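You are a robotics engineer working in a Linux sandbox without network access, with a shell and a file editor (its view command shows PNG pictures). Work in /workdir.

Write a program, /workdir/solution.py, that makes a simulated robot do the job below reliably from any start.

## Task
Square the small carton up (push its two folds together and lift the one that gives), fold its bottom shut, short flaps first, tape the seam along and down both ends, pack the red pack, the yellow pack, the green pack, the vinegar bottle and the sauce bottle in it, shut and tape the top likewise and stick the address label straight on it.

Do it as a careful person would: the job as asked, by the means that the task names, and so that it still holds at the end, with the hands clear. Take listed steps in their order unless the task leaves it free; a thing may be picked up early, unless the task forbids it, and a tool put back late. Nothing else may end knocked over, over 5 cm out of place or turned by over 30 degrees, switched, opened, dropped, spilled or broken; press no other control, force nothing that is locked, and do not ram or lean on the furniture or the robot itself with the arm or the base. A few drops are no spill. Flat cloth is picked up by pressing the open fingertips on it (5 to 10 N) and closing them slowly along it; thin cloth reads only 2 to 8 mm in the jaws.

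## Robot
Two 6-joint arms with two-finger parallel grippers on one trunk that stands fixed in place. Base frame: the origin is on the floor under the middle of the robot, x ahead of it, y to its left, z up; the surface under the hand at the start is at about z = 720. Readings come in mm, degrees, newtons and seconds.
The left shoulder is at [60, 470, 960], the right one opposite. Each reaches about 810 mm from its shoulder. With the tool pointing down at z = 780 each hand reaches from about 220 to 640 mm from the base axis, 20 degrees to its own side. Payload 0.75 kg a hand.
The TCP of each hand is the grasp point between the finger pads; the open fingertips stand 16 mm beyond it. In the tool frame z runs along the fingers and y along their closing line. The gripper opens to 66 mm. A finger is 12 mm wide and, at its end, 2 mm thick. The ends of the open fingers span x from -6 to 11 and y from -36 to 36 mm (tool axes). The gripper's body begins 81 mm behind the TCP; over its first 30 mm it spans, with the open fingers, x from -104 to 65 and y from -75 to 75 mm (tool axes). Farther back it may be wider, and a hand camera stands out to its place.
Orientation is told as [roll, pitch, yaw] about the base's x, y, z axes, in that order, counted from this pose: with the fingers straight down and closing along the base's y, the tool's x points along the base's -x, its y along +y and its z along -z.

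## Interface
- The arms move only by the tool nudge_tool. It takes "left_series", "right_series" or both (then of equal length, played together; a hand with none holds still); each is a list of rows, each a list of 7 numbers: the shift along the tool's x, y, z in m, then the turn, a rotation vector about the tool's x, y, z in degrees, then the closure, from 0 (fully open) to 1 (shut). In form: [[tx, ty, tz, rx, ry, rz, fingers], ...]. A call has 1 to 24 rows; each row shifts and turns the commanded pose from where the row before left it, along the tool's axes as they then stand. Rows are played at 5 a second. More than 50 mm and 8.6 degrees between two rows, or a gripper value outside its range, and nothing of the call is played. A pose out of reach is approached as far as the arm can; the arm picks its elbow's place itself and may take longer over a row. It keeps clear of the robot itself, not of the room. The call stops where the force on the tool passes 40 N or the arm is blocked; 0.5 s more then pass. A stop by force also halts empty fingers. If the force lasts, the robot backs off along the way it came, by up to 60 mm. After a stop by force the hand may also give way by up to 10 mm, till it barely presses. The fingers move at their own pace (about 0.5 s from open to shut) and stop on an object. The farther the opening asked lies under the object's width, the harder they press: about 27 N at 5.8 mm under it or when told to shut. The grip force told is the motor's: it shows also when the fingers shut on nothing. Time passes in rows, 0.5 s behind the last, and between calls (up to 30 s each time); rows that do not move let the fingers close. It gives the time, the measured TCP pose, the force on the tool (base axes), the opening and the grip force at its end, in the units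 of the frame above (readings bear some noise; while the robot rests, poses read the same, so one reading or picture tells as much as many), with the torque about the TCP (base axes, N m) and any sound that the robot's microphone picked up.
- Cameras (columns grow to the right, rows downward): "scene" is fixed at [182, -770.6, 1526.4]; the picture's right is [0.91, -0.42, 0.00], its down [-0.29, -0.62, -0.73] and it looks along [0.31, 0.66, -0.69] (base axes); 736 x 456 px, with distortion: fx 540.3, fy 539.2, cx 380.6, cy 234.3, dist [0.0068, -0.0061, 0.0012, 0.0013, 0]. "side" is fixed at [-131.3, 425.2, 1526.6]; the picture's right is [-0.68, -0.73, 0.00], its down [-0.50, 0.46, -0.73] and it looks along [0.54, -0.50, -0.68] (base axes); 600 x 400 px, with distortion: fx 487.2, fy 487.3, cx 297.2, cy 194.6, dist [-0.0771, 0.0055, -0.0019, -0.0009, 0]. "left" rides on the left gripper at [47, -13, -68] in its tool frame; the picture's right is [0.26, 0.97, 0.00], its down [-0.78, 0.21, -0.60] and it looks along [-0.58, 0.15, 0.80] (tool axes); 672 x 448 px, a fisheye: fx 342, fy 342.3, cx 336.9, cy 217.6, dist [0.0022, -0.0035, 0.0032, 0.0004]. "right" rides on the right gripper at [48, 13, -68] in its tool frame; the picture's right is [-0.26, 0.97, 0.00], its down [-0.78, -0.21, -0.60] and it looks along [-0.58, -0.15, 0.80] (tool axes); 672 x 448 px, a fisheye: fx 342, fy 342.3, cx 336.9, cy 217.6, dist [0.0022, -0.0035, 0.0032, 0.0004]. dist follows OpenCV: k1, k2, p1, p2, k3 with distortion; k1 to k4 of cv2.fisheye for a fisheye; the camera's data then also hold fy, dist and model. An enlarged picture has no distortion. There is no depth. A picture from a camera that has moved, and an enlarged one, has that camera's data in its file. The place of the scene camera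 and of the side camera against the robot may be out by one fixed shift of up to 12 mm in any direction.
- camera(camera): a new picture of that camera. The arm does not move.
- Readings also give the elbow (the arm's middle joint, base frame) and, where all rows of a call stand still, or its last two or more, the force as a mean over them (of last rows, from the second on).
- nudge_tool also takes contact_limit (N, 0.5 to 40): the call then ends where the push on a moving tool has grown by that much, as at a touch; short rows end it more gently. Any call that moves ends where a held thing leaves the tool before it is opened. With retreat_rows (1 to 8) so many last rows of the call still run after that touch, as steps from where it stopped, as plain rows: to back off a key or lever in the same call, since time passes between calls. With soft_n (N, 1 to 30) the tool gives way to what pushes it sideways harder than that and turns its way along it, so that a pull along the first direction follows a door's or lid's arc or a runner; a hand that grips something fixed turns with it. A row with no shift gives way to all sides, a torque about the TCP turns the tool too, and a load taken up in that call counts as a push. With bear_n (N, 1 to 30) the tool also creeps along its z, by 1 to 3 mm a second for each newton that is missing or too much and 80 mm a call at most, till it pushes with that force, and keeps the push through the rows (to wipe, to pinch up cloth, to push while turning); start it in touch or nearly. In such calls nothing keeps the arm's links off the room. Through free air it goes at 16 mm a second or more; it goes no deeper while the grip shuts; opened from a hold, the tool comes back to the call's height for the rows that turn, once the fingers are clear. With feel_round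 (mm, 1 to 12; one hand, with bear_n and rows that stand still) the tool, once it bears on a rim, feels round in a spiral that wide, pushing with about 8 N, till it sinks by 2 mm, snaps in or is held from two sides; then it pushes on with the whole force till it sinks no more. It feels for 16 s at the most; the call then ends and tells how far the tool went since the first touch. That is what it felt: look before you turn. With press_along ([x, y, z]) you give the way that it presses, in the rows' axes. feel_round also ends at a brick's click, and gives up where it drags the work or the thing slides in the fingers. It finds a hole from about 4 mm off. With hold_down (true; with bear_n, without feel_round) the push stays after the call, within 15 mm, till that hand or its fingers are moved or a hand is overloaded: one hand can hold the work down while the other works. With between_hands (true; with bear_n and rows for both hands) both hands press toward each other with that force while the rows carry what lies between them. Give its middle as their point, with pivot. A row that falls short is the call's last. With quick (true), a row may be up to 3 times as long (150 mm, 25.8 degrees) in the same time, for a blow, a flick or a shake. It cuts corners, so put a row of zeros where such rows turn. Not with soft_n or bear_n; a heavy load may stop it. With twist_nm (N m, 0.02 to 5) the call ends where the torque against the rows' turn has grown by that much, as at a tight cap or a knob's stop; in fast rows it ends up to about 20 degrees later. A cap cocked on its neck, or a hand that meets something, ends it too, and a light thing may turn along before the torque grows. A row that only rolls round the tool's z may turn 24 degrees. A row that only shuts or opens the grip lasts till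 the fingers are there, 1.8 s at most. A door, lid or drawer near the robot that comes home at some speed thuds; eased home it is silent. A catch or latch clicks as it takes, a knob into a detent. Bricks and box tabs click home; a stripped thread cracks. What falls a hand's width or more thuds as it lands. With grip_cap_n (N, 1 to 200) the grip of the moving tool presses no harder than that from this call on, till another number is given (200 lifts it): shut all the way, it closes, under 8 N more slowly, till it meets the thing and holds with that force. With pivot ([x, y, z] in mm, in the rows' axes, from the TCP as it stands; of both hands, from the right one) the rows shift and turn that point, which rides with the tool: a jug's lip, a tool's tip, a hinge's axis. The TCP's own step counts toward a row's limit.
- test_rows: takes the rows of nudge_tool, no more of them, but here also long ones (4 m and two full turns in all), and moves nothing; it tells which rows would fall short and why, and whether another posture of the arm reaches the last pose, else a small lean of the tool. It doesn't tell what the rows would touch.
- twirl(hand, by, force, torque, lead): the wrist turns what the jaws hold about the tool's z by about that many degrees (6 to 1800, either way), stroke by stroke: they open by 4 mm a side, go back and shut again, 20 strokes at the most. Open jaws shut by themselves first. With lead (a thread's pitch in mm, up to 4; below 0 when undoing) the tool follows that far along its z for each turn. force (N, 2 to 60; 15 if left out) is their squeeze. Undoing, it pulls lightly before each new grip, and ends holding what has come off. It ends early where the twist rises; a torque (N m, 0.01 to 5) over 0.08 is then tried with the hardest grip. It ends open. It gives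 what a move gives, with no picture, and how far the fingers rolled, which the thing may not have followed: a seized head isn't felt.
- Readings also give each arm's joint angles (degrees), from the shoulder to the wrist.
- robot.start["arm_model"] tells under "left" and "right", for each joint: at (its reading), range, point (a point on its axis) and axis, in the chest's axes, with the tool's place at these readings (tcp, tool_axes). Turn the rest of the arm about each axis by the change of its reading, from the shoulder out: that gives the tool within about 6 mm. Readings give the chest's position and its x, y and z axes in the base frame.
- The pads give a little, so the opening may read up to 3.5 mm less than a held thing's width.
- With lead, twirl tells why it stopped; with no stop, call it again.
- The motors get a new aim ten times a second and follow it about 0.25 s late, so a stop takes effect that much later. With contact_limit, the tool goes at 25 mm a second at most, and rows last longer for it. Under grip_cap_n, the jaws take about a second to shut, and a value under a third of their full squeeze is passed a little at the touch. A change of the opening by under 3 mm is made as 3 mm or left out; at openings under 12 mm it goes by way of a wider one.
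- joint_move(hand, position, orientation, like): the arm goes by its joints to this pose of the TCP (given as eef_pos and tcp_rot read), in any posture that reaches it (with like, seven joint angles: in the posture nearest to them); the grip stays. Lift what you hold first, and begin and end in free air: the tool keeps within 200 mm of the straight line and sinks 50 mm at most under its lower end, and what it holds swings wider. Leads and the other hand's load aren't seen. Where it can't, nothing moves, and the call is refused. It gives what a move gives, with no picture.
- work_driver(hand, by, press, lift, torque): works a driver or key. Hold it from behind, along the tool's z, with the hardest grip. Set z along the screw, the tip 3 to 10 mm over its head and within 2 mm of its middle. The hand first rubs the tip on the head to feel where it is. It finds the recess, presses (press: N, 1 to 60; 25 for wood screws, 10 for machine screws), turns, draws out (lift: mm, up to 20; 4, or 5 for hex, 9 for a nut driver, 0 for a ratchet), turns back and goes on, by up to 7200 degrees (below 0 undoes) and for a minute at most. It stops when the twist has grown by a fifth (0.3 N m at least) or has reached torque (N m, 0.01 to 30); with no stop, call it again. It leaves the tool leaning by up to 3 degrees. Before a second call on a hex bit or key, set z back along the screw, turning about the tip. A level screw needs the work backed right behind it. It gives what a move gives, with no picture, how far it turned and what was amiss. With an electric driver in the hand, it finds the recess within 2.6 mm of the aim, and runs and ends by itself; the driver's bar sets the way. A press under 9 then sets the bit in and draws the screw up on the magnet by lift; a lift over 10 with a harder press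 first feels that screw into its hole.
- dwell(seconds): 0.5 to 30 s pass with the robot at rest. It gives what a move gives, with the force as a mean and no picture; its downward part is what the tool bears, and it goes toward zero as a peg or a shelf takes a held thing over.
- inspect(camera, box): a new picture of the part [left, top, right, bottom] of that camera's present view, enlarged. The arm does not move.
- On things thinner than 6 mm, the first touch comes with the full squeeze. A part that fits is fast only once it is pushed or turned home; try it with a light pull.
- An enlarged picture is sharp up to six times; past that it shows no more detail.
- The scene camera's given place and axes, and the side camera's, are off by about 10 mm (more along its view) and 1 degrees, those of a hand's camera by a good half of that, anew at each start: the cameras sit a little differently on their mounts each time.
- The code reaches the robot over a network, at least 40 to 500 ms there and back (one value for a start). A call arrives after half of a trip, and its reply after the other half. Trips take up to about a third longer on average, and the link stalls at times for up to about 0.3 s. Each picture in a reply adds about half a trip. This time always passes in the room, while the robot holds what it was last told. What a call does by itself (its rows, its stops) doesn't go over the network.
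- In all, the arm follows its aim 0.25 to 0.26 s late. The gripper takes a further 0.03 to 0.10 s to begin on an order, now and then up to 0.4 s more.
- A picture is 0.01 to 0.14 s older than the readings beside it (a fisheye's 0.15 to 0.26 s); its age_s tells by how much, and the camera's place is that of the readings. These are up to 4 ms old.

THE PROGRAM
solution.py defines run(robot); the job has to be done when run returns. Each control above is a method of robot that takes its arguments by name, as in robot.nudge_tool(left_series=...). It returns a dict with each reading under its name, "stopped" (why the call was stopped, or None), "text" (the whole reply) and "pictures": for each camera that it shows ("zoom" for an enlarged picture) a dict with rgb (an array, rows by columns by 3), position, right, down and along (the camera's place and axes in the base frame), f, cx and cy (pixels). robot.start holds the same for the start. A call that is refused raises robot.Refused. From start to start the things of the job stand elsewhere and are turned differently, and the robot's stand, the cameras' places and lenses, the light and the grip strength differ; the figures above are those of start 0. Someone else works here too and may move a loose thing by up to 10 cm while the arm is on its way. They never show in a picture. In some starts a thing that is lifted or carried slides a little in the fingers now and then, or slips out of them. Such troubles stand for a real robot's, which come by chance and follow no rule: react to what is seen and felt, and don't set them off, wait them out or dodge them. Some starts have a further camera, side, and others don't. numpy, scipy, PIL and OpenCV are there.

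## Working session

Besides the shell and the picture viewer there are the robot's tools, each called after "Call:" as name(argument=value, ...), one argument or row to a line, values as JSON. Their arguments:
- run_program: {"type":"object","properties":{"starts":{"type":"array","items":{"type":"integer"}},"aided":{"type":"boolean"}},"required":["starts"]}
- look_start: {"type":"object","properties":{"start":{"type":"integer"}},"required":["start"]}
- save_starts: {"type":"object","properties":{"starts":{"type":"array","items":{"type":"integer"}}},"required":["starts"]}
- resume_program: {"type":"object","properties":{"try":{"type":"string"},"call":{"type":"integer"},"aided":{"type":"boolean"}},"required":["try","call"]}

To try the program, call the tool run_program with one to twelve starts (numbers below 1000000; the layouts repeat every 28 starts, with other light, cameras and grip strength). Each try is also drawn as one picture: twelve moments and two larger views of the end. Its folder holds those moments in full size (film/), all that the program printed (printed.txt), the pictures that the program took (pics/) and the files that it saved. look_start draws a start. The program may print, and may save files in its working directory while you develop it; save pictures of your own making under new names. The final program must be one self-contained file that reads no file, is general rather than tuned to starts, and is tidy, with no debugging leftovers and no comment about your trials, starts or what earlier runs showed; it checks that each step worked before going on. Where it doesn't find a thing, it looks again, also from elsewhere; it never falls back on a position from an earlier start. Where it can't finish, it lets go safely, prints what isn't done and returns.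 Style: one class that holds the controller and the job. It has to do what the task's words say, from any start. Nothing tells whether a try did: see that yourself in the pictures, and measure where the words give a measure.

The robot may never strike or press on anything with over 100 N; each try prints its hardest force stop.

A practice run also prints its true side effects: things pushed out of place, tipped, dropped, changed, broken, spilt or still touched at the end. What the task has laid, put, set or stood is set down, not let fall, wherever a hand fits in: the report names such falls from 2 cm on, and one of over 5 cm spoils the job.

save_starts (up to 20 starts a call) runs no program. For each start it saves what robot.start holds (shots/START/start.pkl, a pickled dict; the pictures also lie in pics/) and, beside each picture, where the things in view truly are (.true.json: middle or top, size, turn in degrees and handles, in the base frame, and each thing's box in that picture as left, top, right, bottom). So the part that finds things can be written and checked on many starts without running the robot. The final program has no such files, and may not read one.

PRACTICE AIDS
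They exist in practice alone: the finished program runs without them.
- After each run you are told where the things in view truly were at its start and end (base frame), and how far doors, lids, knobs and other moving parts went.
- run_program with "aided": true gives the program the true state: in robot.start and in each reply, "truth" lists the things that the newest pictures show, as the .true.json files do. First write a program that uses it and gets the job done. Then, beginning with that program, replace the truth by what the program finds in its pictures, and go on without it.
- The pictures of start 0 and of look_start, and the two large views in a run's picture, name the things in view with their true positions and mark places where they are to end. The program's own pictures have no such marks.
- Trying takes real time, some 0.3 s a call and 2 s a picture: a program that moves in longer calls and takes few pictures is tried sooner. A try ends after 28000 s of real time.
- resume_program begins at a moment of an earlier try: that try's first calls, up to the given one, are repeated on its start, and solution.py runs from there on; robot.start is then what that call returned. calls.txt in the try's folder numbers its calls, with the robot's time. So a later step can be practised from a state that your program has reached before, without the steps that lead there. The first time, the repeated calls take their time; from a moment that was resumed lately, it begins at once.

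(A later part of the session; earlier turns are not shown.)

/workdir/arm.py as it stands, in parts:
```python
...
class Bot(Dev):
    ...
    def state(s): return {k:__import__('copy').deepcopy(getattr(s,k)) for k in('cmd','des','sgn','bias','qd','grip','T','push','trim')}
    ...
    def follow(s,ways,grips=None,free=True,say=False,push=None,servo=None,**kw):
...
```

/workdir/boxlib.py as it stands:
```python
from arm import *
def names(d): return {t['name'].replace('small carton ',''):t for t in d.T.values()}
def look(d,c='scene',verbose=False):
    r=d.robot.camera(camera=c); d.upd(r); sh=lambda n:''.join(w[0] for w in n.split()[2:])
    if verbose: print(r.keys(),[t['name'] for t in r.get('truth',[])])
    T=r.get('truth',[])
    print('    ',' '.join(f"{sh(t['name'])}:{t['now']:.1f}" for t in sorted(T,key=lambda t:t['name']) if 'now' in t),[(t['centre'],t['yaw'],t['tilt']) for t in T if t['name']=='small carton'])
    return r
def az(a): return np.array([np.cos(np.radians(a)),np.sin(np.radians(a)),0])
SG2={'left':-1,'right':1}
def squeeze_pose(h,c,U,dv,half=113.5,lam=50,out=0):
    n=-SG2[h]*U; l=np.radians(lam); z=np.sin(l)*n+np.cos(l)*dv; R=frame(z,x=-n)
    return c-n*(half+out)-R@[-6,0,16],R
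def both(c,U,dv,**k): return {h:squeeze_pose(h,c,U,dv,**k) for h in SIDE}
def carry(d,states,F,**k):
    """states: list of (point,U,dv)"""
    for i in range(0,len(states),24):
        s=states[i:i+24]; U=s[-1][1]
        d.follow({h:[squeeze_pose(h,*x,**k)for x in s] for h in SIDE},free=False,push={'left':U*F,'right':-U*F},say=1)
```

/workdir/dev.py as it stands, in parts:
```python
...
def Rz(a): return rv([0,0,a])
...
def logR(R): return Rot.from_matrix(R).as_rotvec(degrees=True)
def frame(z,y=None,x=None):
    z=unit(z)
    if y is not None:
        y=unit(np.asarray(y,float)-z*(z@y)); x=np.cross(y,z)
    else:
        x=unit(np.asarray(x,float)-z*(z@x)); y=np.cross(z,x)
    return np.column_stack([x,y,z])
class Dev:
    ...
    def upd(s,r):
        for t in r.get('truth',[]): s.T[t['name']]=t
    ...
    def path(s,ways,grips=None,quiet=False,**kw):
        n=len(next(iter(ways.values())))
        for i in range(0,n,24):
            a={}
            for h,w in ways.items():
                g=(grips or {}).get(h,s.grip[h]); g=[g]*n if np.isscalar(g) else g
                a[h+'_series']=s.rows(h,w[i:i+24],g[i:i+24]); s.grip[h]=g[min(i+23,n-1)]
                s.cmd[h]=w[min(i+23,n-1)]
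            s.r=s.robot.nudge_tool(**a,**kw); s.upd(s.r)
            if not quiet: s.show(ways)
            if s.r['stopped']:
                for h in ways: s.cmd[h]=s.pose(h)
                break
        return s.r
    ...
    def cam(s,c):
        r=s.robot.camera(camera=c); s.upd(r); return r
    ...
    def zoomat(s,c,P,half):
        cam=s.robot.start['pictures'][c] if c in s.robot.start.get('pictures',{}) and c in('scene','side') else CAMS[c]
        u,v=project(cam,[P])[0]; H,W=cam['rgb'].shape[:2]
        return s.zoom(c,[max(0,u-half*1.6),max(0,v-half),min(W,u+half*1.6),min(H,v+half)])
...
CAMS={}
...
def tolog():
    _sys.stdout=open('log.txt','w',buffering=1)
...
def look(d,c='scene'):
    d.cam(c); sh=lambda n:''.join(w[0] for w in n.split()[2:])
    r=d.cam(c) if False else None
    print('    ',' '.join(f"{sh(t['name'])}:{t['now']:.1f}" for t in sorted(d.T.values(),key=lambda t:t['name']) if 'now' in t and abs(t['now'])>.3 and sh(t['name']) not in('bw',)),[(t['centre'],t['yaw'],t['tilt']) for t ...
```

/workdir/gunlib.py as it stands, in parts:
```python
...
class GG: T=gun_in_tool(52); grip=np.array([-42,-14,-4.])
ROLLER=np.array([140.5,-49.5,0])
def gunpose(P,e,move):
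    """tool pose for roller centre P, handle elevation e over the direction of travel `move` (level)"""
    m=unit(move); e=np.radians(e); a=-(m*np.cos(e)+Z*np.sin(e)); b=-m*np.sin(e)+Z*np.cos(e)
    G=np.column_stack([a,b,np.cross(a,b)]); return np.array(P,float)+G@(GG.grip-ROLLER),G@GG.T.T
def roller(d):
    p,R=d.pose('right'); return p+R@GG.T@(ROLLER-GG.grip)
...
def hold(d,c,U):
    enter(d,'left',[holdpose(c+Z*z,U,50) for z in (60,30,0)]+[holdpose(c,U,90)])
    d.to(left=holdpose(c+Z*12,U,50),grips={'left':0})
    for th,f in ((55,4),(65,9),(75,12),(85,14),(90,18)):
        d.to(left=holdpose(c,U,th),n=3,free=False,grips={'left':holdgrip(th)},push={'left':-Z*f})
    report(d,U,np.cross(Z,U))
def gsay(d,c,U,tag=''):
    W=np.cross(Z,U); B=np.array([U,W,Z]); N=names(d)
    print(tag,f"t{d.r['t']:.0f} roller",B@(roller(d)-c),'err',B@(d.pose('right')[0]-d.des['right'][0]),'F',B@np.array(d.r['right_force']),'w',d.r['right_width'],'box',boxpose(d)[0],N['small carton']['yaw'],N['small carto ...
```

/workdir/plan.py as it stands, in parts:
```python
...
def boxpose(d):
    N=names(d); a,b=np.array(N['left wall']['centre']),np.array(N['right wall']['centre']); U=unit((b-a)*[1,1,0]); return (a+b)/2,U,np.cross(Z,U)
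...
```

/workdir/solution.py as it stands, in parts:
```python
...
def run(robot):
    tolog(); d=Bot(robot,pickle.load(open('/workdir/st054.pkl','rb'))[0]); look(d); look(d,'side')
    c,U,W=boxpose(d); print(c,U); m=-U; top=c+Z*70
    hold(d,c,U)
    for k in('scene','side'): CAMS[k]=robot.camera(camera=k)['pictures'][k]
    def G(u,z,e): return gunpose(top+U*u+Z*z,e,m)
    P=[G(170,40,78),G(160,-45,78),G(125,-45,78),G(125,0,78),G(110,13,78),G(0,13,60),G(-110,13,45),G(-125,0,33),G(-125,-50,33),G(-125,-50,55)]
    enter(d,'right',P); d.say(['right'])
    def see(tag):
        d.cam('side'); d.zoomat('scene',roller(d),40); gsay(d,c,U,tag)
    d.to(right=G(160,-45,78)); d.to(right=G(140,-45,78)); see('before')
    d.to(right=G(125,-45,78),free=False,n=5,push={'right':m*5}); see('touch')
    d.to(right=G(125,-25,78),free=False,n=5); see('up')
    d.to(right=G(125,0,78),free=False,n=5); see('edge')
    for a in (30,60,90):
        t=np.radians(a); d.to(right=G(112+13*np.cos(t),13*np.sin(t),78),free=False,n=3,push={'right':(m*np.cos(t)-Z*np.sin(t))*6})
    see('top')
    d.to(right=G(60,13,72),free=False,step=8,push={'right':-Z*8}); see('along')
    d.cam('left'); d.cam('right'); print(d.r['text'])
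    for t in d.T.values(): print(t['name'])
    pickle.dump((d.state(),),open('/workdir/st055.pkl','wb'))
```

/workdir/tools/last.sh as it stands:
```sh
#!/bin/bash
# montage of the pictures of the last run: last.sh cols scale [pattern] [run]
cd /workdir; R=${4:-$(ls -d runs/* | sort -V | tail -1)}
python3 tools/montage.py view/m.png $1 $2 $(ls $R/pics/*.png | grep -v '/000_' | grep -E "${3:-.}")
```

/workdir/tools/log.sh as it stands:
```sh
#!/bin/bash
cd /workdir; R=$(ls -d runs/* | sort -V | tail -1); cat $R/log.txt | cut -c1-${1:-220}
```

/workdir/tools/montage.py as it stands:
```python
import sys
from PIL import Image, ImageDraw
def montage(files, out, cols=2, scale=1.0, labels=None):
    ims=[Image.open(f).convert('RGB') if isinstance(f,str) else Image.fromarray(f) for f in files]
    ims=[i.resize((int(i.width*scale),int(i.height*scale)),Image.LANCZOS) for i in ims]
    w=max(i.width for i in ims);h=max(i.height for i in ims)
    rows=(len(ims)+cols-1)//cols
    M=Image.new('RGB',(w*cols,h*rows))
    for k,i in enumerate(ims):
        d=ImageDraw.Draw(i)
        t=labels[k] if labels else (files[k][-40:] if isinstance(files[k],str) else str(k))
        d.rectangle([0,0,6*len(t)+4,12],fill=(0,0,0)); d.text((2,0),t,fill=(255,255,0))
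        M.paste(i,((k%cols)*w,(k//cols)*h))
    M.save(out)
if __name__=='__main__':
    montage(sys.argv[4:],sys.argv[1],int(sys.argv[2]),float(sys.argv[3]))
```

Call:
resume_program(
  try="054_start13",
  call=219,
  aided=true,
)

```text
start 13: the program crashed; ended at 296 s after 13 calls; force stops 0; side effects: sampler back bottom is still touched; sampler front bottom is still touched; post gun is still touched; picture: runs/056_start13/film.png
truly, at the start (base frame, mm): small carton middle [396.0, 50.0, 722.0], turned -91.0 degrees; red pack middle [400.0, 326.0, 782.0], turned 91.0 degrees; small carton inside top [334.0, 52.0, 798.0], turned -91.0 degrees; yellow pack middle [325.0, 320.0, 782.0], turned 94.0 degrees; green pack middle [250.0, 314.0, 782.0], turned 97.0 degrees; vinegar bottle middle [363.0, 418.0, 772.0], turned 94.0 degrees; sauce bottle middle [273.0, 411.0, 772.0], turned 94.0 degrees; address label middle [442.0, -327.0, 795.0], turned -86.0 degrees; small carton front bottom flap middle [289.0, 53.0, 722.0], turned to 0.0 degrees (shut 90.0, open 0.0); small carton left bottom flap middle [294.0, 88.0, 728.0], turned to 0.0 degrees (shut 90.0, open 0.0); small carton back bottom flap middle [286.0, -97.0, 731.0], turned to 0.0 degrees (shut 90.0, open 0.0); small carton left wall middle [396.0, 85.0, 728.0], turned to 2.0 degrees (shut 90.0, open 0.0); small carton back wall middle [392.0, -100.0, 731.0], turned to 178.0 degrees (shut 90.0, open 0.0); small carton right bottom flap middle [289.0, -132.0, 724.0], turned to -0.0 degrees (shut 90.0, open 0.0); sampler tray middle [322.0, 360.0, 727.0], turned 94.0 degrees; small carton right wall middle [391.0, -135.0, 724.0], turned to 2.0 degrees (shut 90.0, open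 0.0)
truly, at the end (base frame, mm): small carton middle [327.0, -170.0, 864.0], turned -32.0 degrees; red pack middle [400.0, 326.0, 782.0], turned 91.0 degrees; small carton inside top [368.0, -105.0, 926.0], turned -32.0 degrees; yellow pack middle [325.0, 320.0, 782.0], turned 94.0 degrees; green pack middle [250.0, 314.0, 782.0], turned 97.0 degrees; vinegar bottle middle [363.0, 418.0, 772.0], turned 94.0 degrees; sauce bottle middle [273.0, 411.0, 772.0], turned 94.0 degrees; address label middle [442.0, -327.0, 795.0], turned -86.0 degrees; small carton back bottom flap middle [389.0, -72.0, 934.0], turned to 87.5 degrees (shut 90.0, open 0.0); small carton left bottom flap middle [306.0, -65.0, 928.0], turned to 90.0 degrees (shut 90.0, open 0.0); small carton front bottom flap middle [348.0, -137.0, 932.0], turned to 90.3 degrees (shut 90.0, open 0.0); red tape gun middle [490.0, -470.0, 945.0], turned 14.0 degrees; small carton right bottom flap middle [431.0, -144.0, 928.0], turned to 90.0 degrees (shut 90.0, open 0.0); small carton back wall middle [409.0, -39.0, 864.0], turned to 90.1 degrees (shut 90.0, open 0.0); small carton left wall middle [273.0, -45.0, 864.0], turned to 89.9 degrees (shut 90.0, open 0.0); small carton right wall middle [463.0, -164.0, 864.0], turned to 89.9 degrees (shut 90.0, open 0.0)
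truly, parts that move: small carton front bottom flap turns from 90 (shut) to 0 (open) degrees: 0 at the start, 0 to 90.3 on the way, 90.3 at the end; small carton left bottom flap turns from 90 (shut) to 0 (open) degrees: 0 at the start, 0 to 90 on the way, 90 at the end; small carton back bottom flap turns from 90 (shut) to 0 (open) degrees: 0 at the start, 0 to 87.5 on the way, 87.5 at the end; small carton left wall turns from 90 (shut) to 0 (open) degrees: 2 at the start, 2 to 89.9 on the way, 89.9 at the end; small carton back wall turns from 90 (shut) to 0 (open) degrees: 178 at the start, 90.1 to 178 on the way, 90.1 at the end; small carton right bottom flap turns from 90 (shut) to 0 (open) degrees: -0 at the start, -0 to 90 on the way, 90 at the end; small carton right wall turns from 90 (shut) to 0 (open) degrees: 2 at the start, 2 to 89.9 on the way, 89.9 at the end; small carton right top flap turns from 90 (shut) to 0 (open) degrees: -0 at the start, -0 to -0 on the way, -0 at the end
Traceback (most recent call last):
  File "solution.py", line 10, in run
    enter(d,'right',P); d.say(['right'])
    ~~~~~^^^^^^^^^^^^^
  File "/workdir/plan.py", line 36, in enter
    d.jmove(h,*poses[0],like=Q[0]); d.say([h])
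    ~~~~~~~^^^^^^^^^^^^^^^^^^^^^^^
  File "/workdir/arm.py", line 20, in jmove
    s.r=s.robot.joint_move(hand=h,position=[float(x) for x in pc],orientation=[float(x) for x in R2rpy(Rc)],like=[float(x) for x in np.insert(q,2,0)])
        ~~~~~~~~~~~~~~~~~~^^^^^^^^^^^^^^^^^^^^^^^^^^^^^^^^^^^^^^^^^^^^^^^^^^^^^^^^^^^^^^^^^^^^^^^^^^^^^^^^^^^^^^^^^^^^^^^^^^^^^^^^^^^^^^^^^^^^^^^^^^^^
Refused: it found no way there; nothing moved
```

```bash
cd /workdir; tools/log.sh 250; bash tools/last.sh 3 0.7 'zoom|left|right' ; tail -3 runs/056*/calls.txt
```

```text
     fbf:51.0 ftf:1.2 rbf:87.0 rtf:-0.0 rw:89.9 [([329.0, -167.0, 864.0], -32.0, 90)]
     fbf:51.0 ftf:1.2 rbf:87.0 rtf:-0.0 rw:89.9 [([329.0, -167.0, 864.0], -32.0, 90)]
[ 370.  -101.5  864. ] [ 0.8 -0.5  0. ]
left margin 35.11438587343858 [ 70.7  32.8  54.1 -28.5  61.2  45.3] [ 70.7  34.9  68.7 -34.9  47.   56.1]
t288 l p[ 339.8  -83.5 1048.4] e[-2.6  0.7  0.4] er[0.3 0.1 0.1] F[-1.6  5.3 -0.9] w66.0 g0 q[ 71  33  54 -28  62  45]
 t295  l e[-0.  -0.6 -1.3] F[-2.1 -0.8 22. ] r e[2.6 0.5 5.2] F[ 2.4  1.1 -6.4] | short 90.0 90.0 long 90.3 87.4 shear 89.9 at [ 368. -104.] -32.0 90
right margin 25.1112499682755 [ 28.6  11.8  64.3  10.   65.6 -34.5] [ 90.   13.4  87.3 -50.6  66.6  35.5]
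229 295.2 s camera
230 295.4 s camera
231 295.6 s cameraTraceback (most recent call last):
  File "/workdir/tools/montage.py", line 16, in <module>
    montage(sys.argv[4:],sys.argv[1],int(sys.argv[2]),float(sys.argv[3]))
    ~~~~~~~^^^^^^^^^^^^^^^^^^^^^^^^^^^^^^^^^^^^^^^^^^^^^^^^^^^^^^^^^^^^^^
  File "/workdir/tools/montage.py", line 6, in montage
    w=max(i.width for i in ims);h=max(i.height for i in ims)
ValueError: max() iterable argument is empty
```

View /workdir/view/m.png

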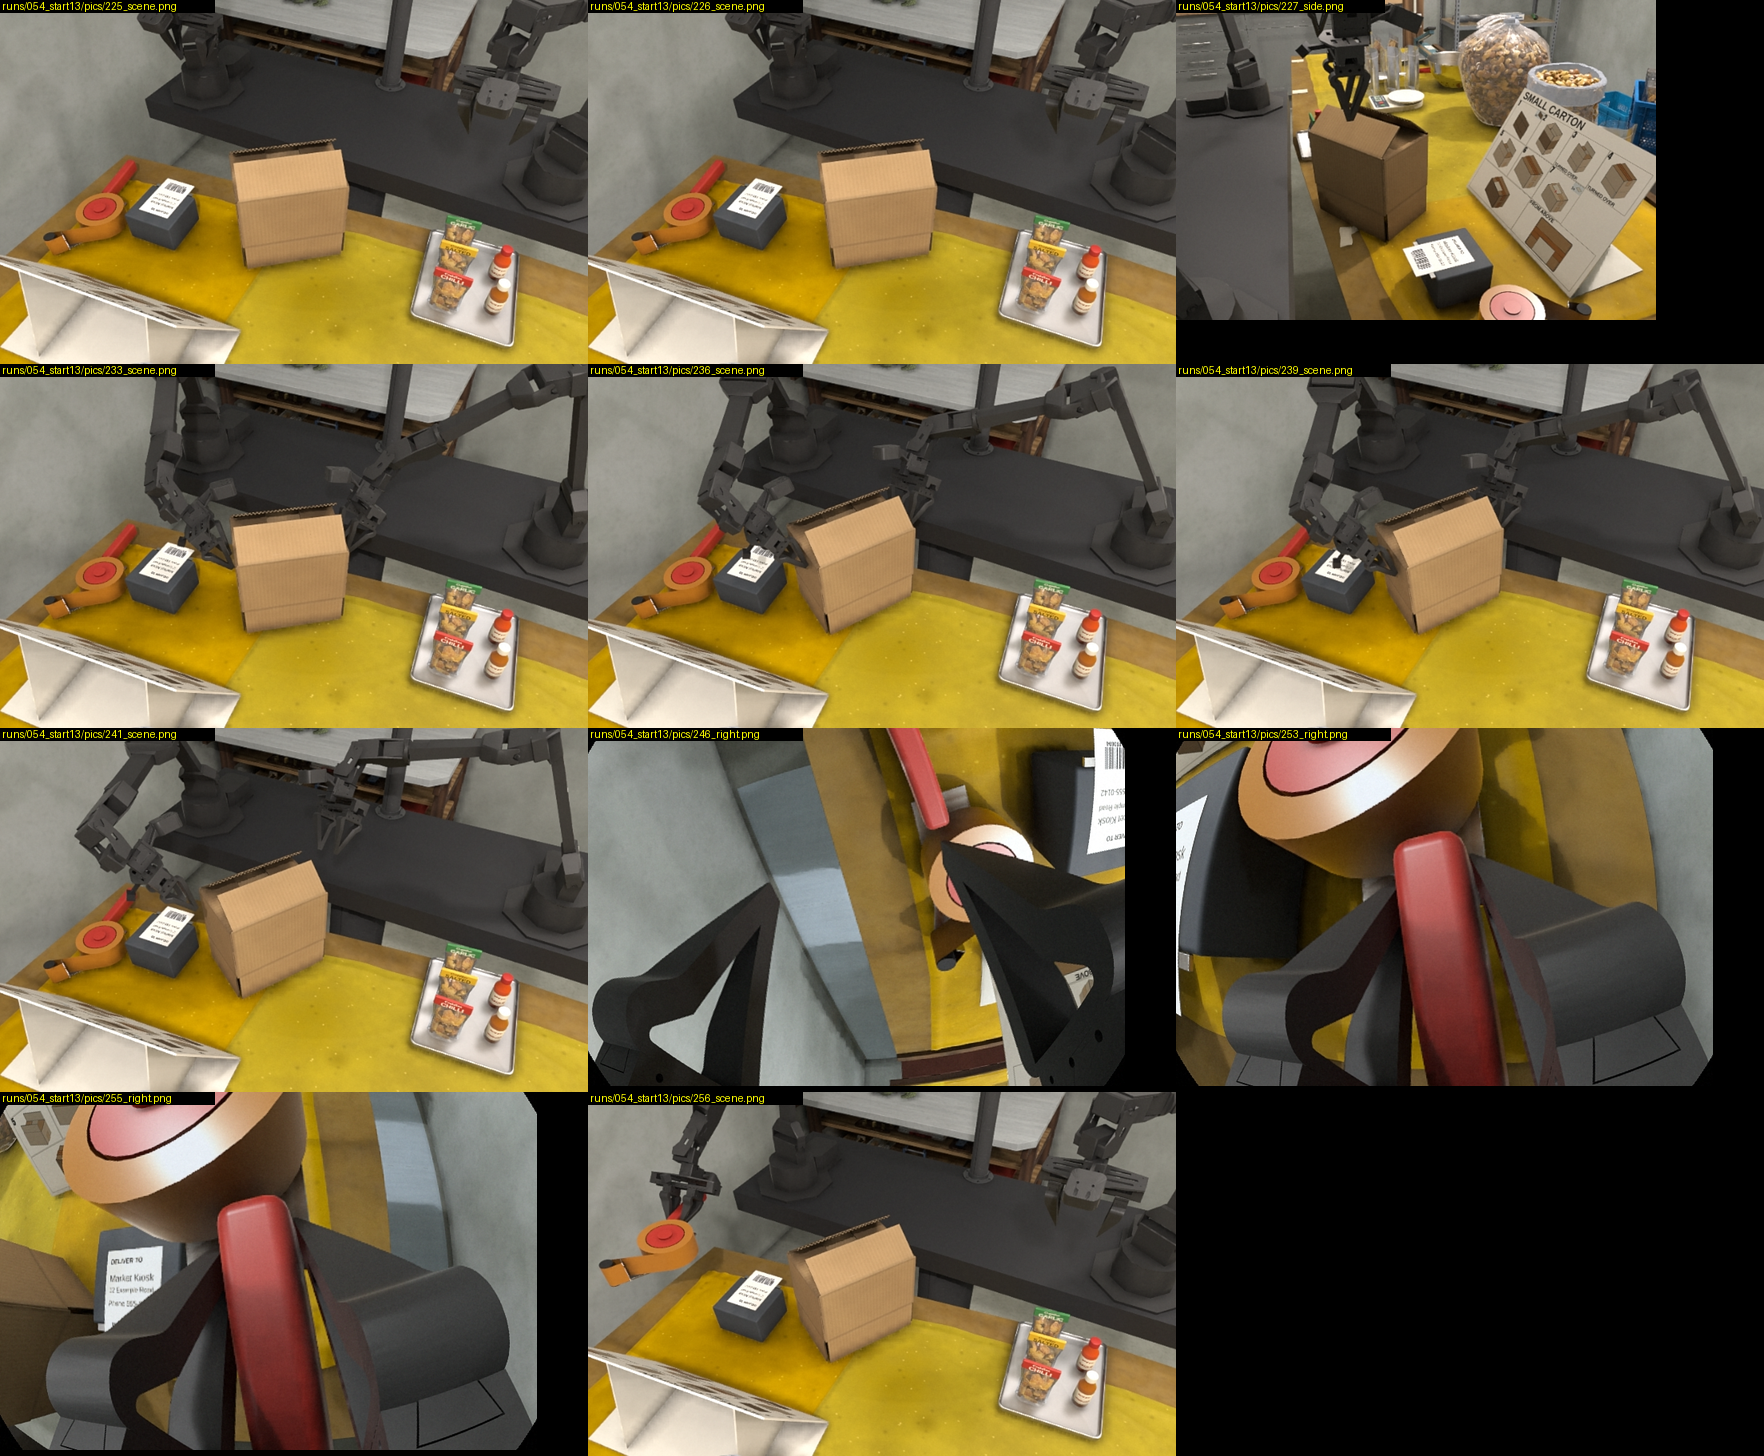

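```bash
cd /workdir; cat >> plan.py <<'E'
def jline(h,qa,qb):
    S=[fk(h,qa+(qb-qa)*k) for k in np.linspace(0,1,41)]
    n=int(np.ceil(40*max(max(np.linalg.norm(a[0]-b[0])/36,np.linalg.norm(logR(a[1].T@b[1]))/6.5) for a,b in zip(S,S[1:]))))
    return [fk(h,qa+(qb-qa)*k) for k in np.linspace(0,1,max(n,1)+1)[1:]]
def glide(d,h,p,R,**k):
    qa=d.qd[h]; qb=ik(h,p,R,qa); d.follow({h:jline(h,qa,qb)},**k)
E
sed -i "s/    enter(d,'right',P); d.say(\['right'\])/    glide(d,'right',*G(230,70,78),free=False,say=1); d.to(right=G(170,0,78),free=False)/; s/d.to(right=G(160,-45,78)); d.to(right=G(140,-45,78))/d.to(right=G(160,-45,78),free=False); d.to(right=G(142,-45,78),free=False)/; s/push={'right':m\*5}/push={'right':m*5+Z*3.7}/; s/(m\*np.cos(t)-Z\*np.sin(t))\*6}/(m*np.cos(t)-Z*np.sin(t))*6+Z*3.7}/; s/push={'right':-Z\*8}/push={'right':-Z*4}/; s/st055/st057/" solution.py
python3 - <<'E'
import sys; sys.path.insert(0,'/workdir')
from gunlib import *
c=np.array([370,-101.5,864]); U=az(-32); m=-U; top=c+Z*70
def G(u,z,e): return gunpose(top+U*u+Z*z,e,m)
qa=np.array([-13,-8,136,69,19,95.]); qb=ik('right',*G(230,70,78)); print(qb)
for p,R in jline('right',qa,qb)[::3]: print(p,p+R@GG.T@(ROLLER-GG.grip))
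E
```

```text
[ 21.8  23.5  40.4  13.6  78.9 -38.4]
[ 462.9 -489.9  955.1] [ 647.9 -471.9  949.9]
[ 492.4 -463.9  981.7] [ 665.8 -396.8  985.5]
[ 516.3 -436.6 1007. ] [ 665.8 -326.1 1011.8]
[ 535.2 -409.1 1030.8] [ 651.9 -264.3 1028. ]
[ 549.6 -381.9 1052.9] [ 629.  -214.8 1034.4]
[ 560.1 -355.8 1073.4] [ 602.2 -179.3 1032.5]
[ 567.4 -331.2 1092.3] [ 576.1 -158.2 1024.6]
[ 572.  -308.2 1109.9] [ 554.6 -150.2 1013.4]
[ 574.4 -287.2 1126.4] [ 540.2 -153.3 1002. ]
[ 574.8 -268.1 1142. ] [ 534.1 -164.5  993. ]
[ 573.6 -251.  1156.9] [ 536.3 -180.8  988.7]
[ 570.7 -235.7 1171.3] [ 545.4 -199.4  990.7]
[ 566.3 -222.3 1185.3] [ 559.6 -217.7  999.5]
```

Call:
resume_program(
  try="054_start13",
  call=219,
  aided=true,
)

```text
start 13: the program ran to its end; ended at 321 s after 38 calls; force stops 0; side effects: sampler back bottom is still touched; sampler front bottom is still touched; post gun is still touched; picture: runs/057_start13/film.png
truly, at the start (base frame, mm): small carton middle [396.0, 50.0, 722.0], turned -91.0 degrees; red pack middle [400.0, 326.0, 782.0], turned 91.0 degrees; small carton inside top [334.0, 52.0, 798.0], turned -91.0 degrees; yellow pack middle [325.0, 320.0, 782.0], turned 94.0 degrees; green pack middle [250.0, 314.0, 782.0], turned 97.0 degrees; vinegar bottle middle [363.0, 418.0, 772.0], turned 94.0 degrees; sauce bottle middle [273.0, 411.0, 772.0], turned 94.0 degrees; address label middle [442.0, -327.0, 795.0], turned -86.0 degrees; small carton front bottom flap middle [289.0, 53.0, 722.0], turned to 0.0 degrees (shut 90.0, open 0.0); small carton left bottom flap middle [294.0, 88.0, 728.0], turned to 0.0 degrees (shut 90.0, open 0.0); small carton back bottom flap middle [286.0, -97.0, 731.0], turned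 to 0.0 degrees (shut 90.0, open 0.0); small carton left wall middle [396.0, 85.0, 728.0], turned to 2.0 degrees (shut 90.0, open 0.0); small carton back wall middle [392.0, -100.0, 731.0], turned to 178.0 degrees (shut 90.0, open 0.0); small carton right bottom flap middle [289.0, -132.0, 724.0], turned to -0.0 degrees (shut 90.0, open 0.0); sampler tray middle [322.0, 360.0, 727.0], turned 94.0 degrees; small carton right wall middle [391.0, -135.0, 724.0], turned to 2.0 degrees (shut 90.0, open 0.0)
truly, at the end (base frame, mm): small carton middle [328.0, -170.0, 864.0], turned -32.0 degrees; red pack middle [400.0, 326.0, 782.0], turned 91.0 degrees; small carton inside top [368.0, -104.0, 926.0], turned -32.0 degrees; yellow pack middle [325.0, 320.0, 782.0], turned 94.0 degrees; green pack middle [250.0, 314.0, 782.0], turned 97.0 degrees; vinegar bottle middle [363.0, 418.0, 772.0], turned 94.0 degrees; sauce bottle middle [273.0, 411.0, 772.0], turned 94.0 degrees; address label middle [442.0, -327.0, 795.0], turned -86.0 degrees; small carton back bottom flap middle [389.0, -71.0, 933.0], turned to 88.5 degrees (shut 90.0, open 0.0); small carton left bottom flap middle [306.0, -65.0, 928.0], turned to 90.0 degrees (shut 90.0, open 0.0); small carton front bottom flap middle [348.0, -137.0, 932.0], turned to 90.3 degrees (shut 90.0, open 0.0); red tape gun middle [430.0, -127.0, 1097.0], turned -35.0 degrees; small carton right bottom flap middle [431.0, -144.0, 928.0], turned to 90.0 degrees (shut 90.0, open 0.0); small carton back wall middle [409.0, -39.0, 864.0], turned to 90.0 degrees (shut 90.0, open 0.0); small carton left wall middle [274.0, -45.0, 864.0], turned to 90.0 degrees (shut 90.0, open 0.0); small carton right wall middle [463.0, -164.0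, 864.0], turned to 90.0 degrees (shut 90.0, open 0.0)
truly, parts that move: small carton front bottom flap turns from 90 (shut) to 0 (open) degrees: 0 at the start, 0 to 90.3 on the way, 90.3 at the end; small carton left bottom flap turns from 90 (shut) to 0 (open) degrees: 0 at the start, 0 to 90 on the way, 90 at the end; small carton back bottom flap turns from 90 (shut) to 0 (open) degrees: 0 at the start, 0 to 88.5 on the way, 88.5 at the end; small carton left wall turns from 90 (shut) to 0 (open) degrees: 2 at the start, 2 to 90 on the way, 90 at the end; small carton back wall turns from 90 (shut) to 0 (open) degrees: 178 at the start, 90 to 178 on the way, 90 at the end; small carton right bottom flap turns from 90 (shut) to 0 (open) degrees: -0 at the start, -0 to 90 on the way, 90 at the end; small carton right wall turns from 90 (shut) to 0 (open) degrees: 2 at the start, 2 to 90 on the way, 90 at the end; small carton right top flap turns from 90 (shut) to 0 (open) degrees: -0 at the start, -0 to -0 on the way, -0 at the end
```

```bash
cd /workdir; tools/log.sh 250; bash tools/last.sh 4 0.6 'zoom|left|right' ; tail -1 runs/057*/calls.txt
```

```text
     fbf:51.0 ftf:1.2 rbf:87.0 rtf:-0.0 rw:89.9 [([329.0, -167.0, 864.0], -32.0, 90)]
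     fbf:51.0 ftf:1.2 rbf:87.0 rtf:-0.0 rw:89.9 [([329.0, -167.0, 864.0], -32.0, 90)]
[ 370.  -101.5  864. ] [ 0.8 -0.5  0. ]
left margin 35.11438587343858 [ 70.7  32.8  54.1 -28.5  61.2  45.3] [ 70.7  34.9  68.7 -34.9  47.   56.1]
t288 l p[ 339.8  -83.5 1048.4] e[-2.6  0.7  0.4] er[0.3 0.1 0.1] F[-1.6  5.3 -0.9] w66.0 g0 q[ 71  33  54 -28  62  45]
 t295  l e[ 0.2  1.3 -1.3] F[-2.   0.3 20.2] r e[2.6 0.5 5.3] F[ 2.4  1.2 -6.4] | short 90.0 90.0 long 90.3 87.2 shear 89.9 at [ 368.5 -103.5] -32.0 90
t305 r p[ 563.6 -215.9 1193.3] e[-0.7  2.6  3.4] er[ 0.5 -0.1 -0.7] F[ -6.7  -2.8 -10.1] w21.8 g31 q[ 22  23  40  13  79 -37]
before t308 roller [140.3   2.1  22.8] err [-1.1  1.7 -2.2] F [ 3.   5.8 -2.5] w 21.8 box [ 368.5 -104.   864. ] -32.0 90 [90.3, 87.5] gun [ 21.7   6.7 148.2] 
touch t310 roller [118.    4.5  23.9] err [-7.3  4.2 -1.1] F [ 5.6  7.4 -2.4] w 21.8 box [ 368.5 -104.   864. ] -32.0 90 [90.3, 87.6] gun [ 20.8   7.5 148.1] 
up t312 roller [117.6   3.8  44.8] err [-9.1  3.8 -0.2] F [ 2.6  0.5 -6.9] w 21.8 box [ 368.5 -104.   864. ] -32.0 90 [90.3, 87.6] gun [ 19.8   8.6 149.2] 
edge t314 roller [113.4   7.6  74.3] err [-12.4   5.5   4.3] F [-0.1 -2.7 -6.5] w 21.8 box [ 368.5 -104.   864. ] -32.0 90 [90.3, 87.6] gun [ 20.7   6.2 148.7] 
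top t318 roller [110.8  -3.   76.2] err [ 0.2  0.3 -6.9] F [ 3.8  6.4 -0.8] w 21.8 box [ 368.5 -104.   864. ] -32.0 90 [90.3, 87.7] gun [ 22.6  10.4 147.8] 
along t320 roller [57.7  0.8 81.2] err [-2.3  1.8 -1.8] F [0.  4.5 1.8] w 21.8 box [ 368.5 -104.5  864. ] -32.0 90 [90.3, 88.5] gun [  6.7   9.4 151.8] 
t: 320.3
left_eef_pos: [343.0, -83.7, 951.7]
left_tcp_rot: [-0.9, -41.8, -30.4]
left_force: [-0.8, -0.1, 20.6]
left_moment: [-0.23, 0.17, 0.01]
left_width: 41.6
left_gripper_force: 0.0
left_joint angles: [70.7, 35.1, 0.0, 68.6, -34.8, 47.1, 57.3]
left_elbow: [133.1, 261.1, 1170.9]
right_eef_pos: [402.8, -115.2, 1129.7]
right_tcp_rot: [-22.3, -35.5, 71.8]
right_force: [2.4, 3.8, 1.8]
right_moment: [-0.06, 0.08, 0.01]
right_width: 21.8
right_gripper_force: 30.7
right_joint angles: [49.4, 1.1, 0.0, 84.8, -10.4, 54.2, -12.2]
right_elbow: [102.0, -420.1, 1259.1]
right joints allow a turn about the tool's z of: [180.0, -160.0]
chest position: [-0.3, -0.1, 960.0]
chest axes: [[1.0, 0.0, 0.0003], [0.0, 1.0, -0.0001], [-0.0003, 0.0001, 1.0]]
heard: rip
small carton
red pack
small carton inside
yellow pack
green pack
vinegar bottle
sauce bottle
address label
small carton front bottom flap
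small carton right bottom flap
small carton right wall
small carton back bottom flap
small carton left bottom flap
small carton left wall
label feeder
sampler tray
small carton back wall
small carton left top flap
small carton right top flap
small carton front top flap
red tape gun
carton leaflet
257 320.9 s camera
```

View /workdir/view/m.png

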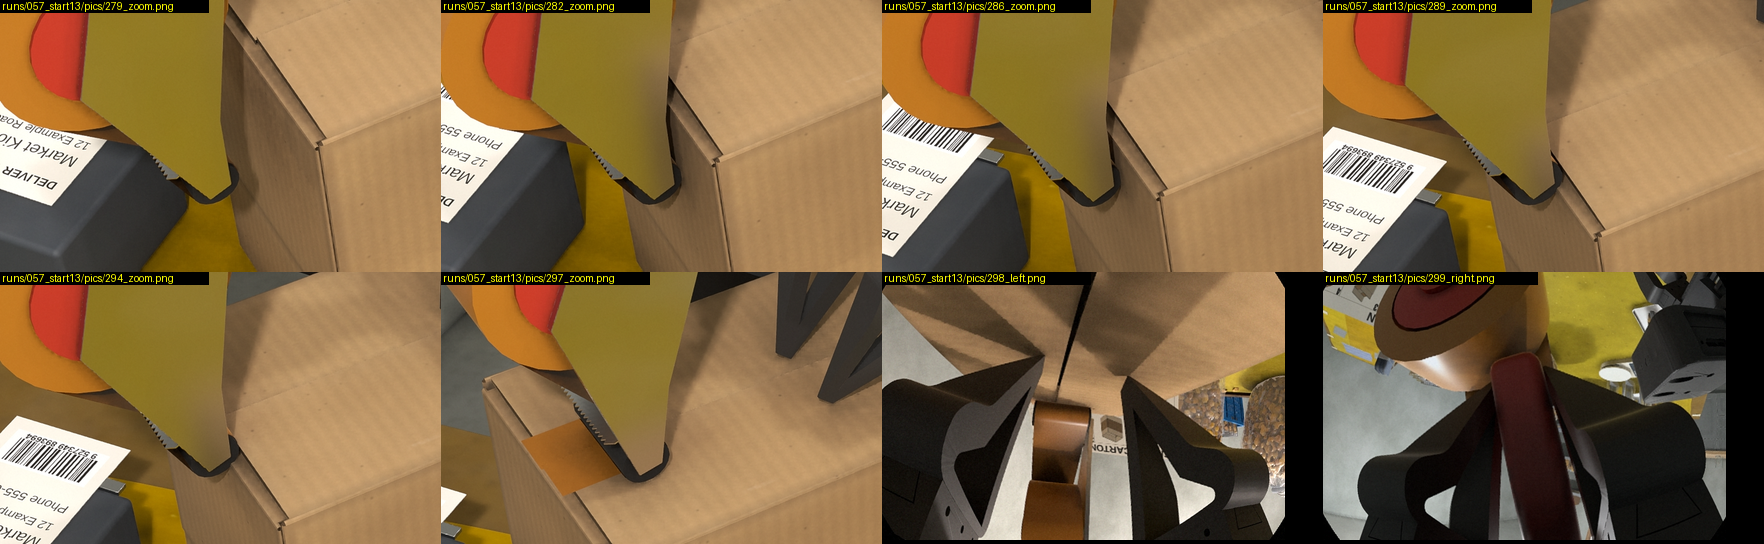

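```bash
cd /workdir; python3 - <<'E'
from PIL import Image
import glob
r='runs/057_start13/pics/'
S=sorted(glob.glob(r+'*side.png'))[-5:]
a=[Image.open(f).crop((110,30,330,250)).resize((660,660),Image.LANCZOS) for f in (S[0],S[-1])]+[Image.open(r+'297_zoom.png'),Image.open(r+'282_zoom.png')]
im=Image.new('RGB',(1472,660+456))
im.paste(a[0],(0,0)); im.paste(a[1],(736,0)); im.paste(a[3],(0,660)); im.paste(a[2],(736,660)); im.save('view/m.png')
E
```

```text
(no output)
```

View /workdir/view/m.png

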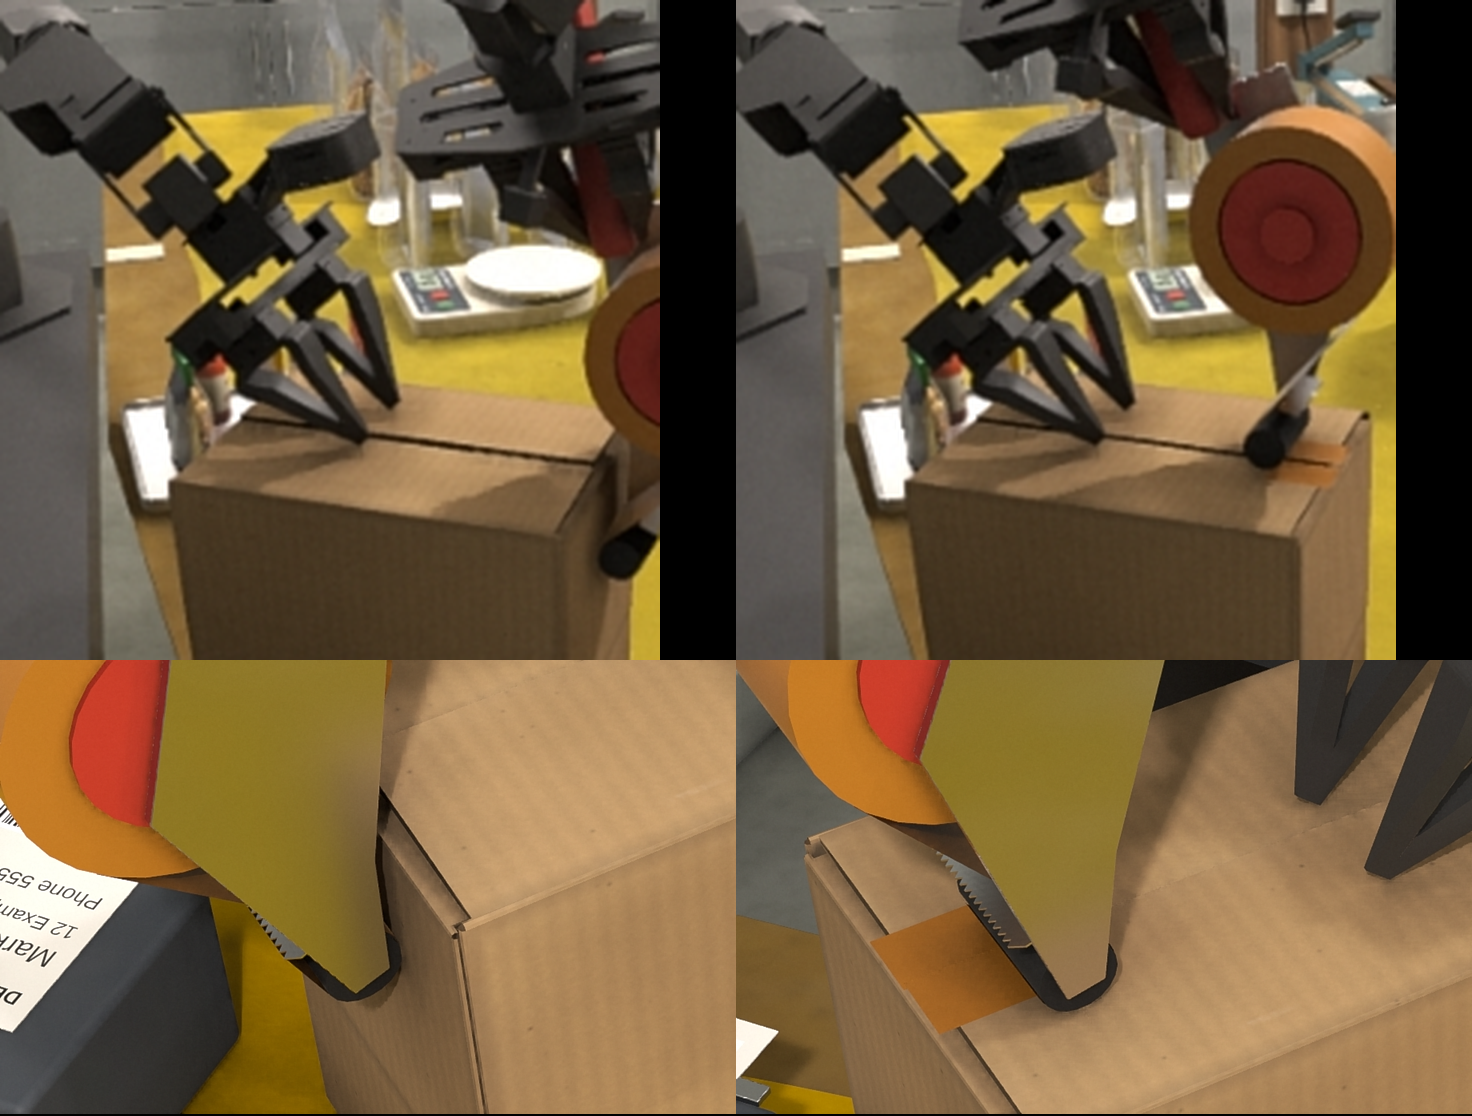

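```bash
cd /workdir; sed -i "s/,d.r.get('sound',''))/,getattr(d,'heard',''))\n    d.heard=''/" gunlib.py
python3 - <<'E'
import re
s=open('/workdir/dev.py').read()
s=s.replace("s.r=s.robot.nudge_tool(**a,**kw); s.upd(s.r)","s.r=s.robot.nudge_tool(**a,**kw); s.upd(s.r); s.heard=getattr(s,'heard','')+''.join(l[6:] for l in s.r['text'].split('\\n') if l.startswith('heard'))")
open('/workdir/dev.py','w').write(s)
E
cat >> gunlib.py <<'E'
def sidehold(c,U,z=0,u=-10,w=54):
    W=np.cross(Z,U); n=Rz(-58)@U; R=frame(-Z+n,x=-n)
    return c+U*u+W*w+Z*(70+z)-R@[11,0,16],R
E
cat > solution.py <<'E'
import sys,os; sys.path.insert(0,'/workdir')
from gunlib import *
def run(robot):
    tolog(); d=Bot(robot,pickle.load(open('/workdir/st054.pkl','rb'))[0]); look(d); look(d,'side')
    c,U,W=boxpose(d); print(c,U); m=-U; top=c+Z*70
    hold(d,c,U)
    for k in('scene','side'): CAMS[k]=robot.camera(camera=k)['pictures'][k]
    def G(u,z,e): return gunpose(top+U*u+Z*z-W*6,e,m)
    glide(d,'right',*G(230,70,82),free=False,say=1); d.to(right=G(170,0,82),free=False)
    def see(tag,z=False):
        d.cam('side'); gsay(d,c,U,tag)
        if z: d.zoomat('side',roller(d),45); d.zoomat('scene',roller(d),45)
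    wt=Z*3.7
    d.to(right=G(160,-50,82),free=False); d.to(right=G(142,-50,82),free=False); see('before')
    d.to(right=G(118,-50,82),free=False,n=5,push={'right':m*4+wt}); see('touch')
    d.to(right=G(118,-50,82),free=False,n=3,push={'right':m*8+wt}); see('press')
    d.to(right=G(118,-30,82),free=False,n=5); see('up',1)
    d.to(right=G(118,-3,82),free=False,n=5); see('edge')
    for a in (30,60,90):
        t=np.radians(a); d.to(right=G(105+13*np.cos(t),13*np.sin(t)-2,82),free=False,n=3,push={'right':(m*np.cos(t)-Z*np.sin(t))*8+wt}); see(a)
    d.to(right=G(50,12,72),free=False,step=8,push={'right':-Z*5}); see('along',1)
    d.by(left=Z*25,free=False,push={'left':Z*0},step=10); see('left off')
    d.to(left=sidehold(c,U,25),free=False); d.to(left=sidehold(c,U),free=False,step=8,push={'left':-Z*15}); see('left side')
    d.to(right=G(-30,12,55),free=False,step=10); see('along')
    d.to(right=G(-115,12,36),free=False,step=10); see('end',1)
    for a in (30,60,90):
        t=np.radians(a); d.to(right=G(-115-13*np.sin(t),13*np.cos(t)-2,36-a/15),free=False,n=3,push={'right':(-m*np.sin(t)-Z*np.cos(t))*7+wt}); see(a)
    d.to(right=G(-128,-25,30),free=False,step=8); see('down')
    d.to(right=G(-128,-50,30),free=False,step=8); see('down',1)
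    pickle.dump((d.state(),),open('/workdir/st058.pkl','wb'))
    for e in (38,46,54,62):
        d.to(right=G(-128,-50,e),free=False,n=3); see(e,e in(46,62))
    d.to(right=G(-170,-40,62),free=False,step=8,push={'right':wt}); see('off',1)
E
```

```text
(no output)
```

Call:
resume_program(
  try="054_start13",
  call=219,
  aided=true,
)

```text
start 13: the program ran to its end; ended at 352 s after 77 calls; force stops 0; side effects: sampler back bottom is still touched; post gun is still touched; picture: runs/058_start13/film.png
truly, at the start (base frame, mm): small carton middle [396.0, 50.0, 722.0], turned -91.0 degrees; red pack middle [400.0, 326.0, 782.0], turned 91.0 degrees; small carton inside top [334.0, 52.0, 798.0], turned -91.0 degrees; yellow pack middle [325.0, 320.0, 782.0], turned 94.0 degrees; green pack middle [250.0, 314.0, 782.0], turned 97.0 degrees; vinegar bottle middle [363.0, 418.0, 772.0], turned 94.0 degrees; sauce bottle middle [273.0, 411.0, 772.0], turned 94.0 degrees; address label middle [442.0, -327.0, 795.0], turned -86.0 degrees; small carton front bottom flap middle [289.0, 53.0, 722.0], turned to 0.0 degrees (shut 90.0, open 0.0); small carton left bottom flap middle [294.0, 88.0, 728.0], turned to 0.0 degrees (shut 90.0, open 0.0); small carton back bottom flap middle [286.0, -97.0, 731.0], turned to 0.0 degrees (shut 90.0, open 0.0); small carton left wall middle [396.0, 85.0, 728.0], turned to 2.0 degrees (shut 90.0, open 0.0); small carton back wall middle [392.0, -100.0, 731.0], turned to 178.0 degrees (shut 90.0, open 0.0); small carton right bottom flap middle [289.0, -132.0, 724.0], turned to -0.0 degrees (shut 90.0, open 0.0); sampler tray middle [322.0, 360.0, 727.0], turned 94.0 degrees; small carton right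 wall middle [391.0, -135.0, 724.0], turned to 2.0 degrees (shut 90.0, open 0.0)
truly, at the end (base frame, mm): small carton middle [326.0, -173.0, 864.0], turned -32.0 degrees; red pack middle [400.0, 326.0, 782.0], turned 91.0 degrees; small carton inside top [367.0, -108.0, 926.0], turned -32.0 degrees; yellow pack middle [325.0, 320.0, 782.0], turned 94.0 degrees; green pack middle [250.0, 314.0, 782.0], turned 97.0 degrees; vinegar bottle middle [363.0, 418.0, 772.0], turned 94.0 degrees; sauce bottle middle [273.0, 411.0, 772.0], turned 94.0 degrees; address label middle [442.0, -327.0, 795.0], turned -86.0 degrees; small carton back bottom flap middle [387.0, -75.0, 932.0], turned to 90.2 degrees (shut 90.0, open 0.0); red tape gun middle [207.0, 9.0, 1050.0], turned -28.0 degrees; small carton left bottom flap middle [304.0, -68.0, 928.0], turned to 89.9 degrees (shut 90.0, open 0.0); small carton back wall middle [408.0, -42.0, 864.0], turned to 90.1 degrees (shut 90.0, open 0.0); small carton front bottom flap middle [346.0, -140.0, 932.0], turned to 89.9 degrees (shut 90.0, open 0.0); small carton right bottom flap middle [429.0, -147.0, 928.0], turned to 89.9 degrees (shut 90.0, open 0.0); small carton left wall middle [272.0, -48.0, 864.0], turned to 89.9 degrees (shut 90.0, open 0.0); small carton right wall middle [462.0, -167.0, 864.0], turned to 89.9 degrees (shut 90.0, open 0.0)
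truly, parts that move: small carton front bottom flap turns from 90 (shut) to 0 (open) degrees: 0 at the start, 0 to 90.3 on the way, 89.9 at the end; small carton left bottom flap turns from 90 (shut) to 0 (open) degrees: 0 at the start, 0 to 90 on the way, 89.9 at the end; small carton back bottom flap turns from 90 (shut) to 0 (open) degrees: 0 at the start, 0 to 90.2 on the way, 90.2 at the end; small carton left wall turns from 90 (shut) to 0 (open) degrees: 2 at the start, 2 to 90 on the way, 89.9 at the end; small carton back wall turns from 90 (shut) to 0 (open) degrees: 178 at the start, 90 to 178 on the way, 90.1 at the end; small carton right bottom flap turns from 90 (shut) to 0 (open) degrees: -0 at the start, -0 to 90 on the way, 89.9 at the end; small carton right wall turns from 90 (shut) to 0 (open) degrees: 2 at the start, 2 to 90 on the way, 89.9 at the end; small carton right top flap turns from 90 (shut) to 0 (open) degrees: -0 at the start, -0 to -0 on the way, -0 at the end
```

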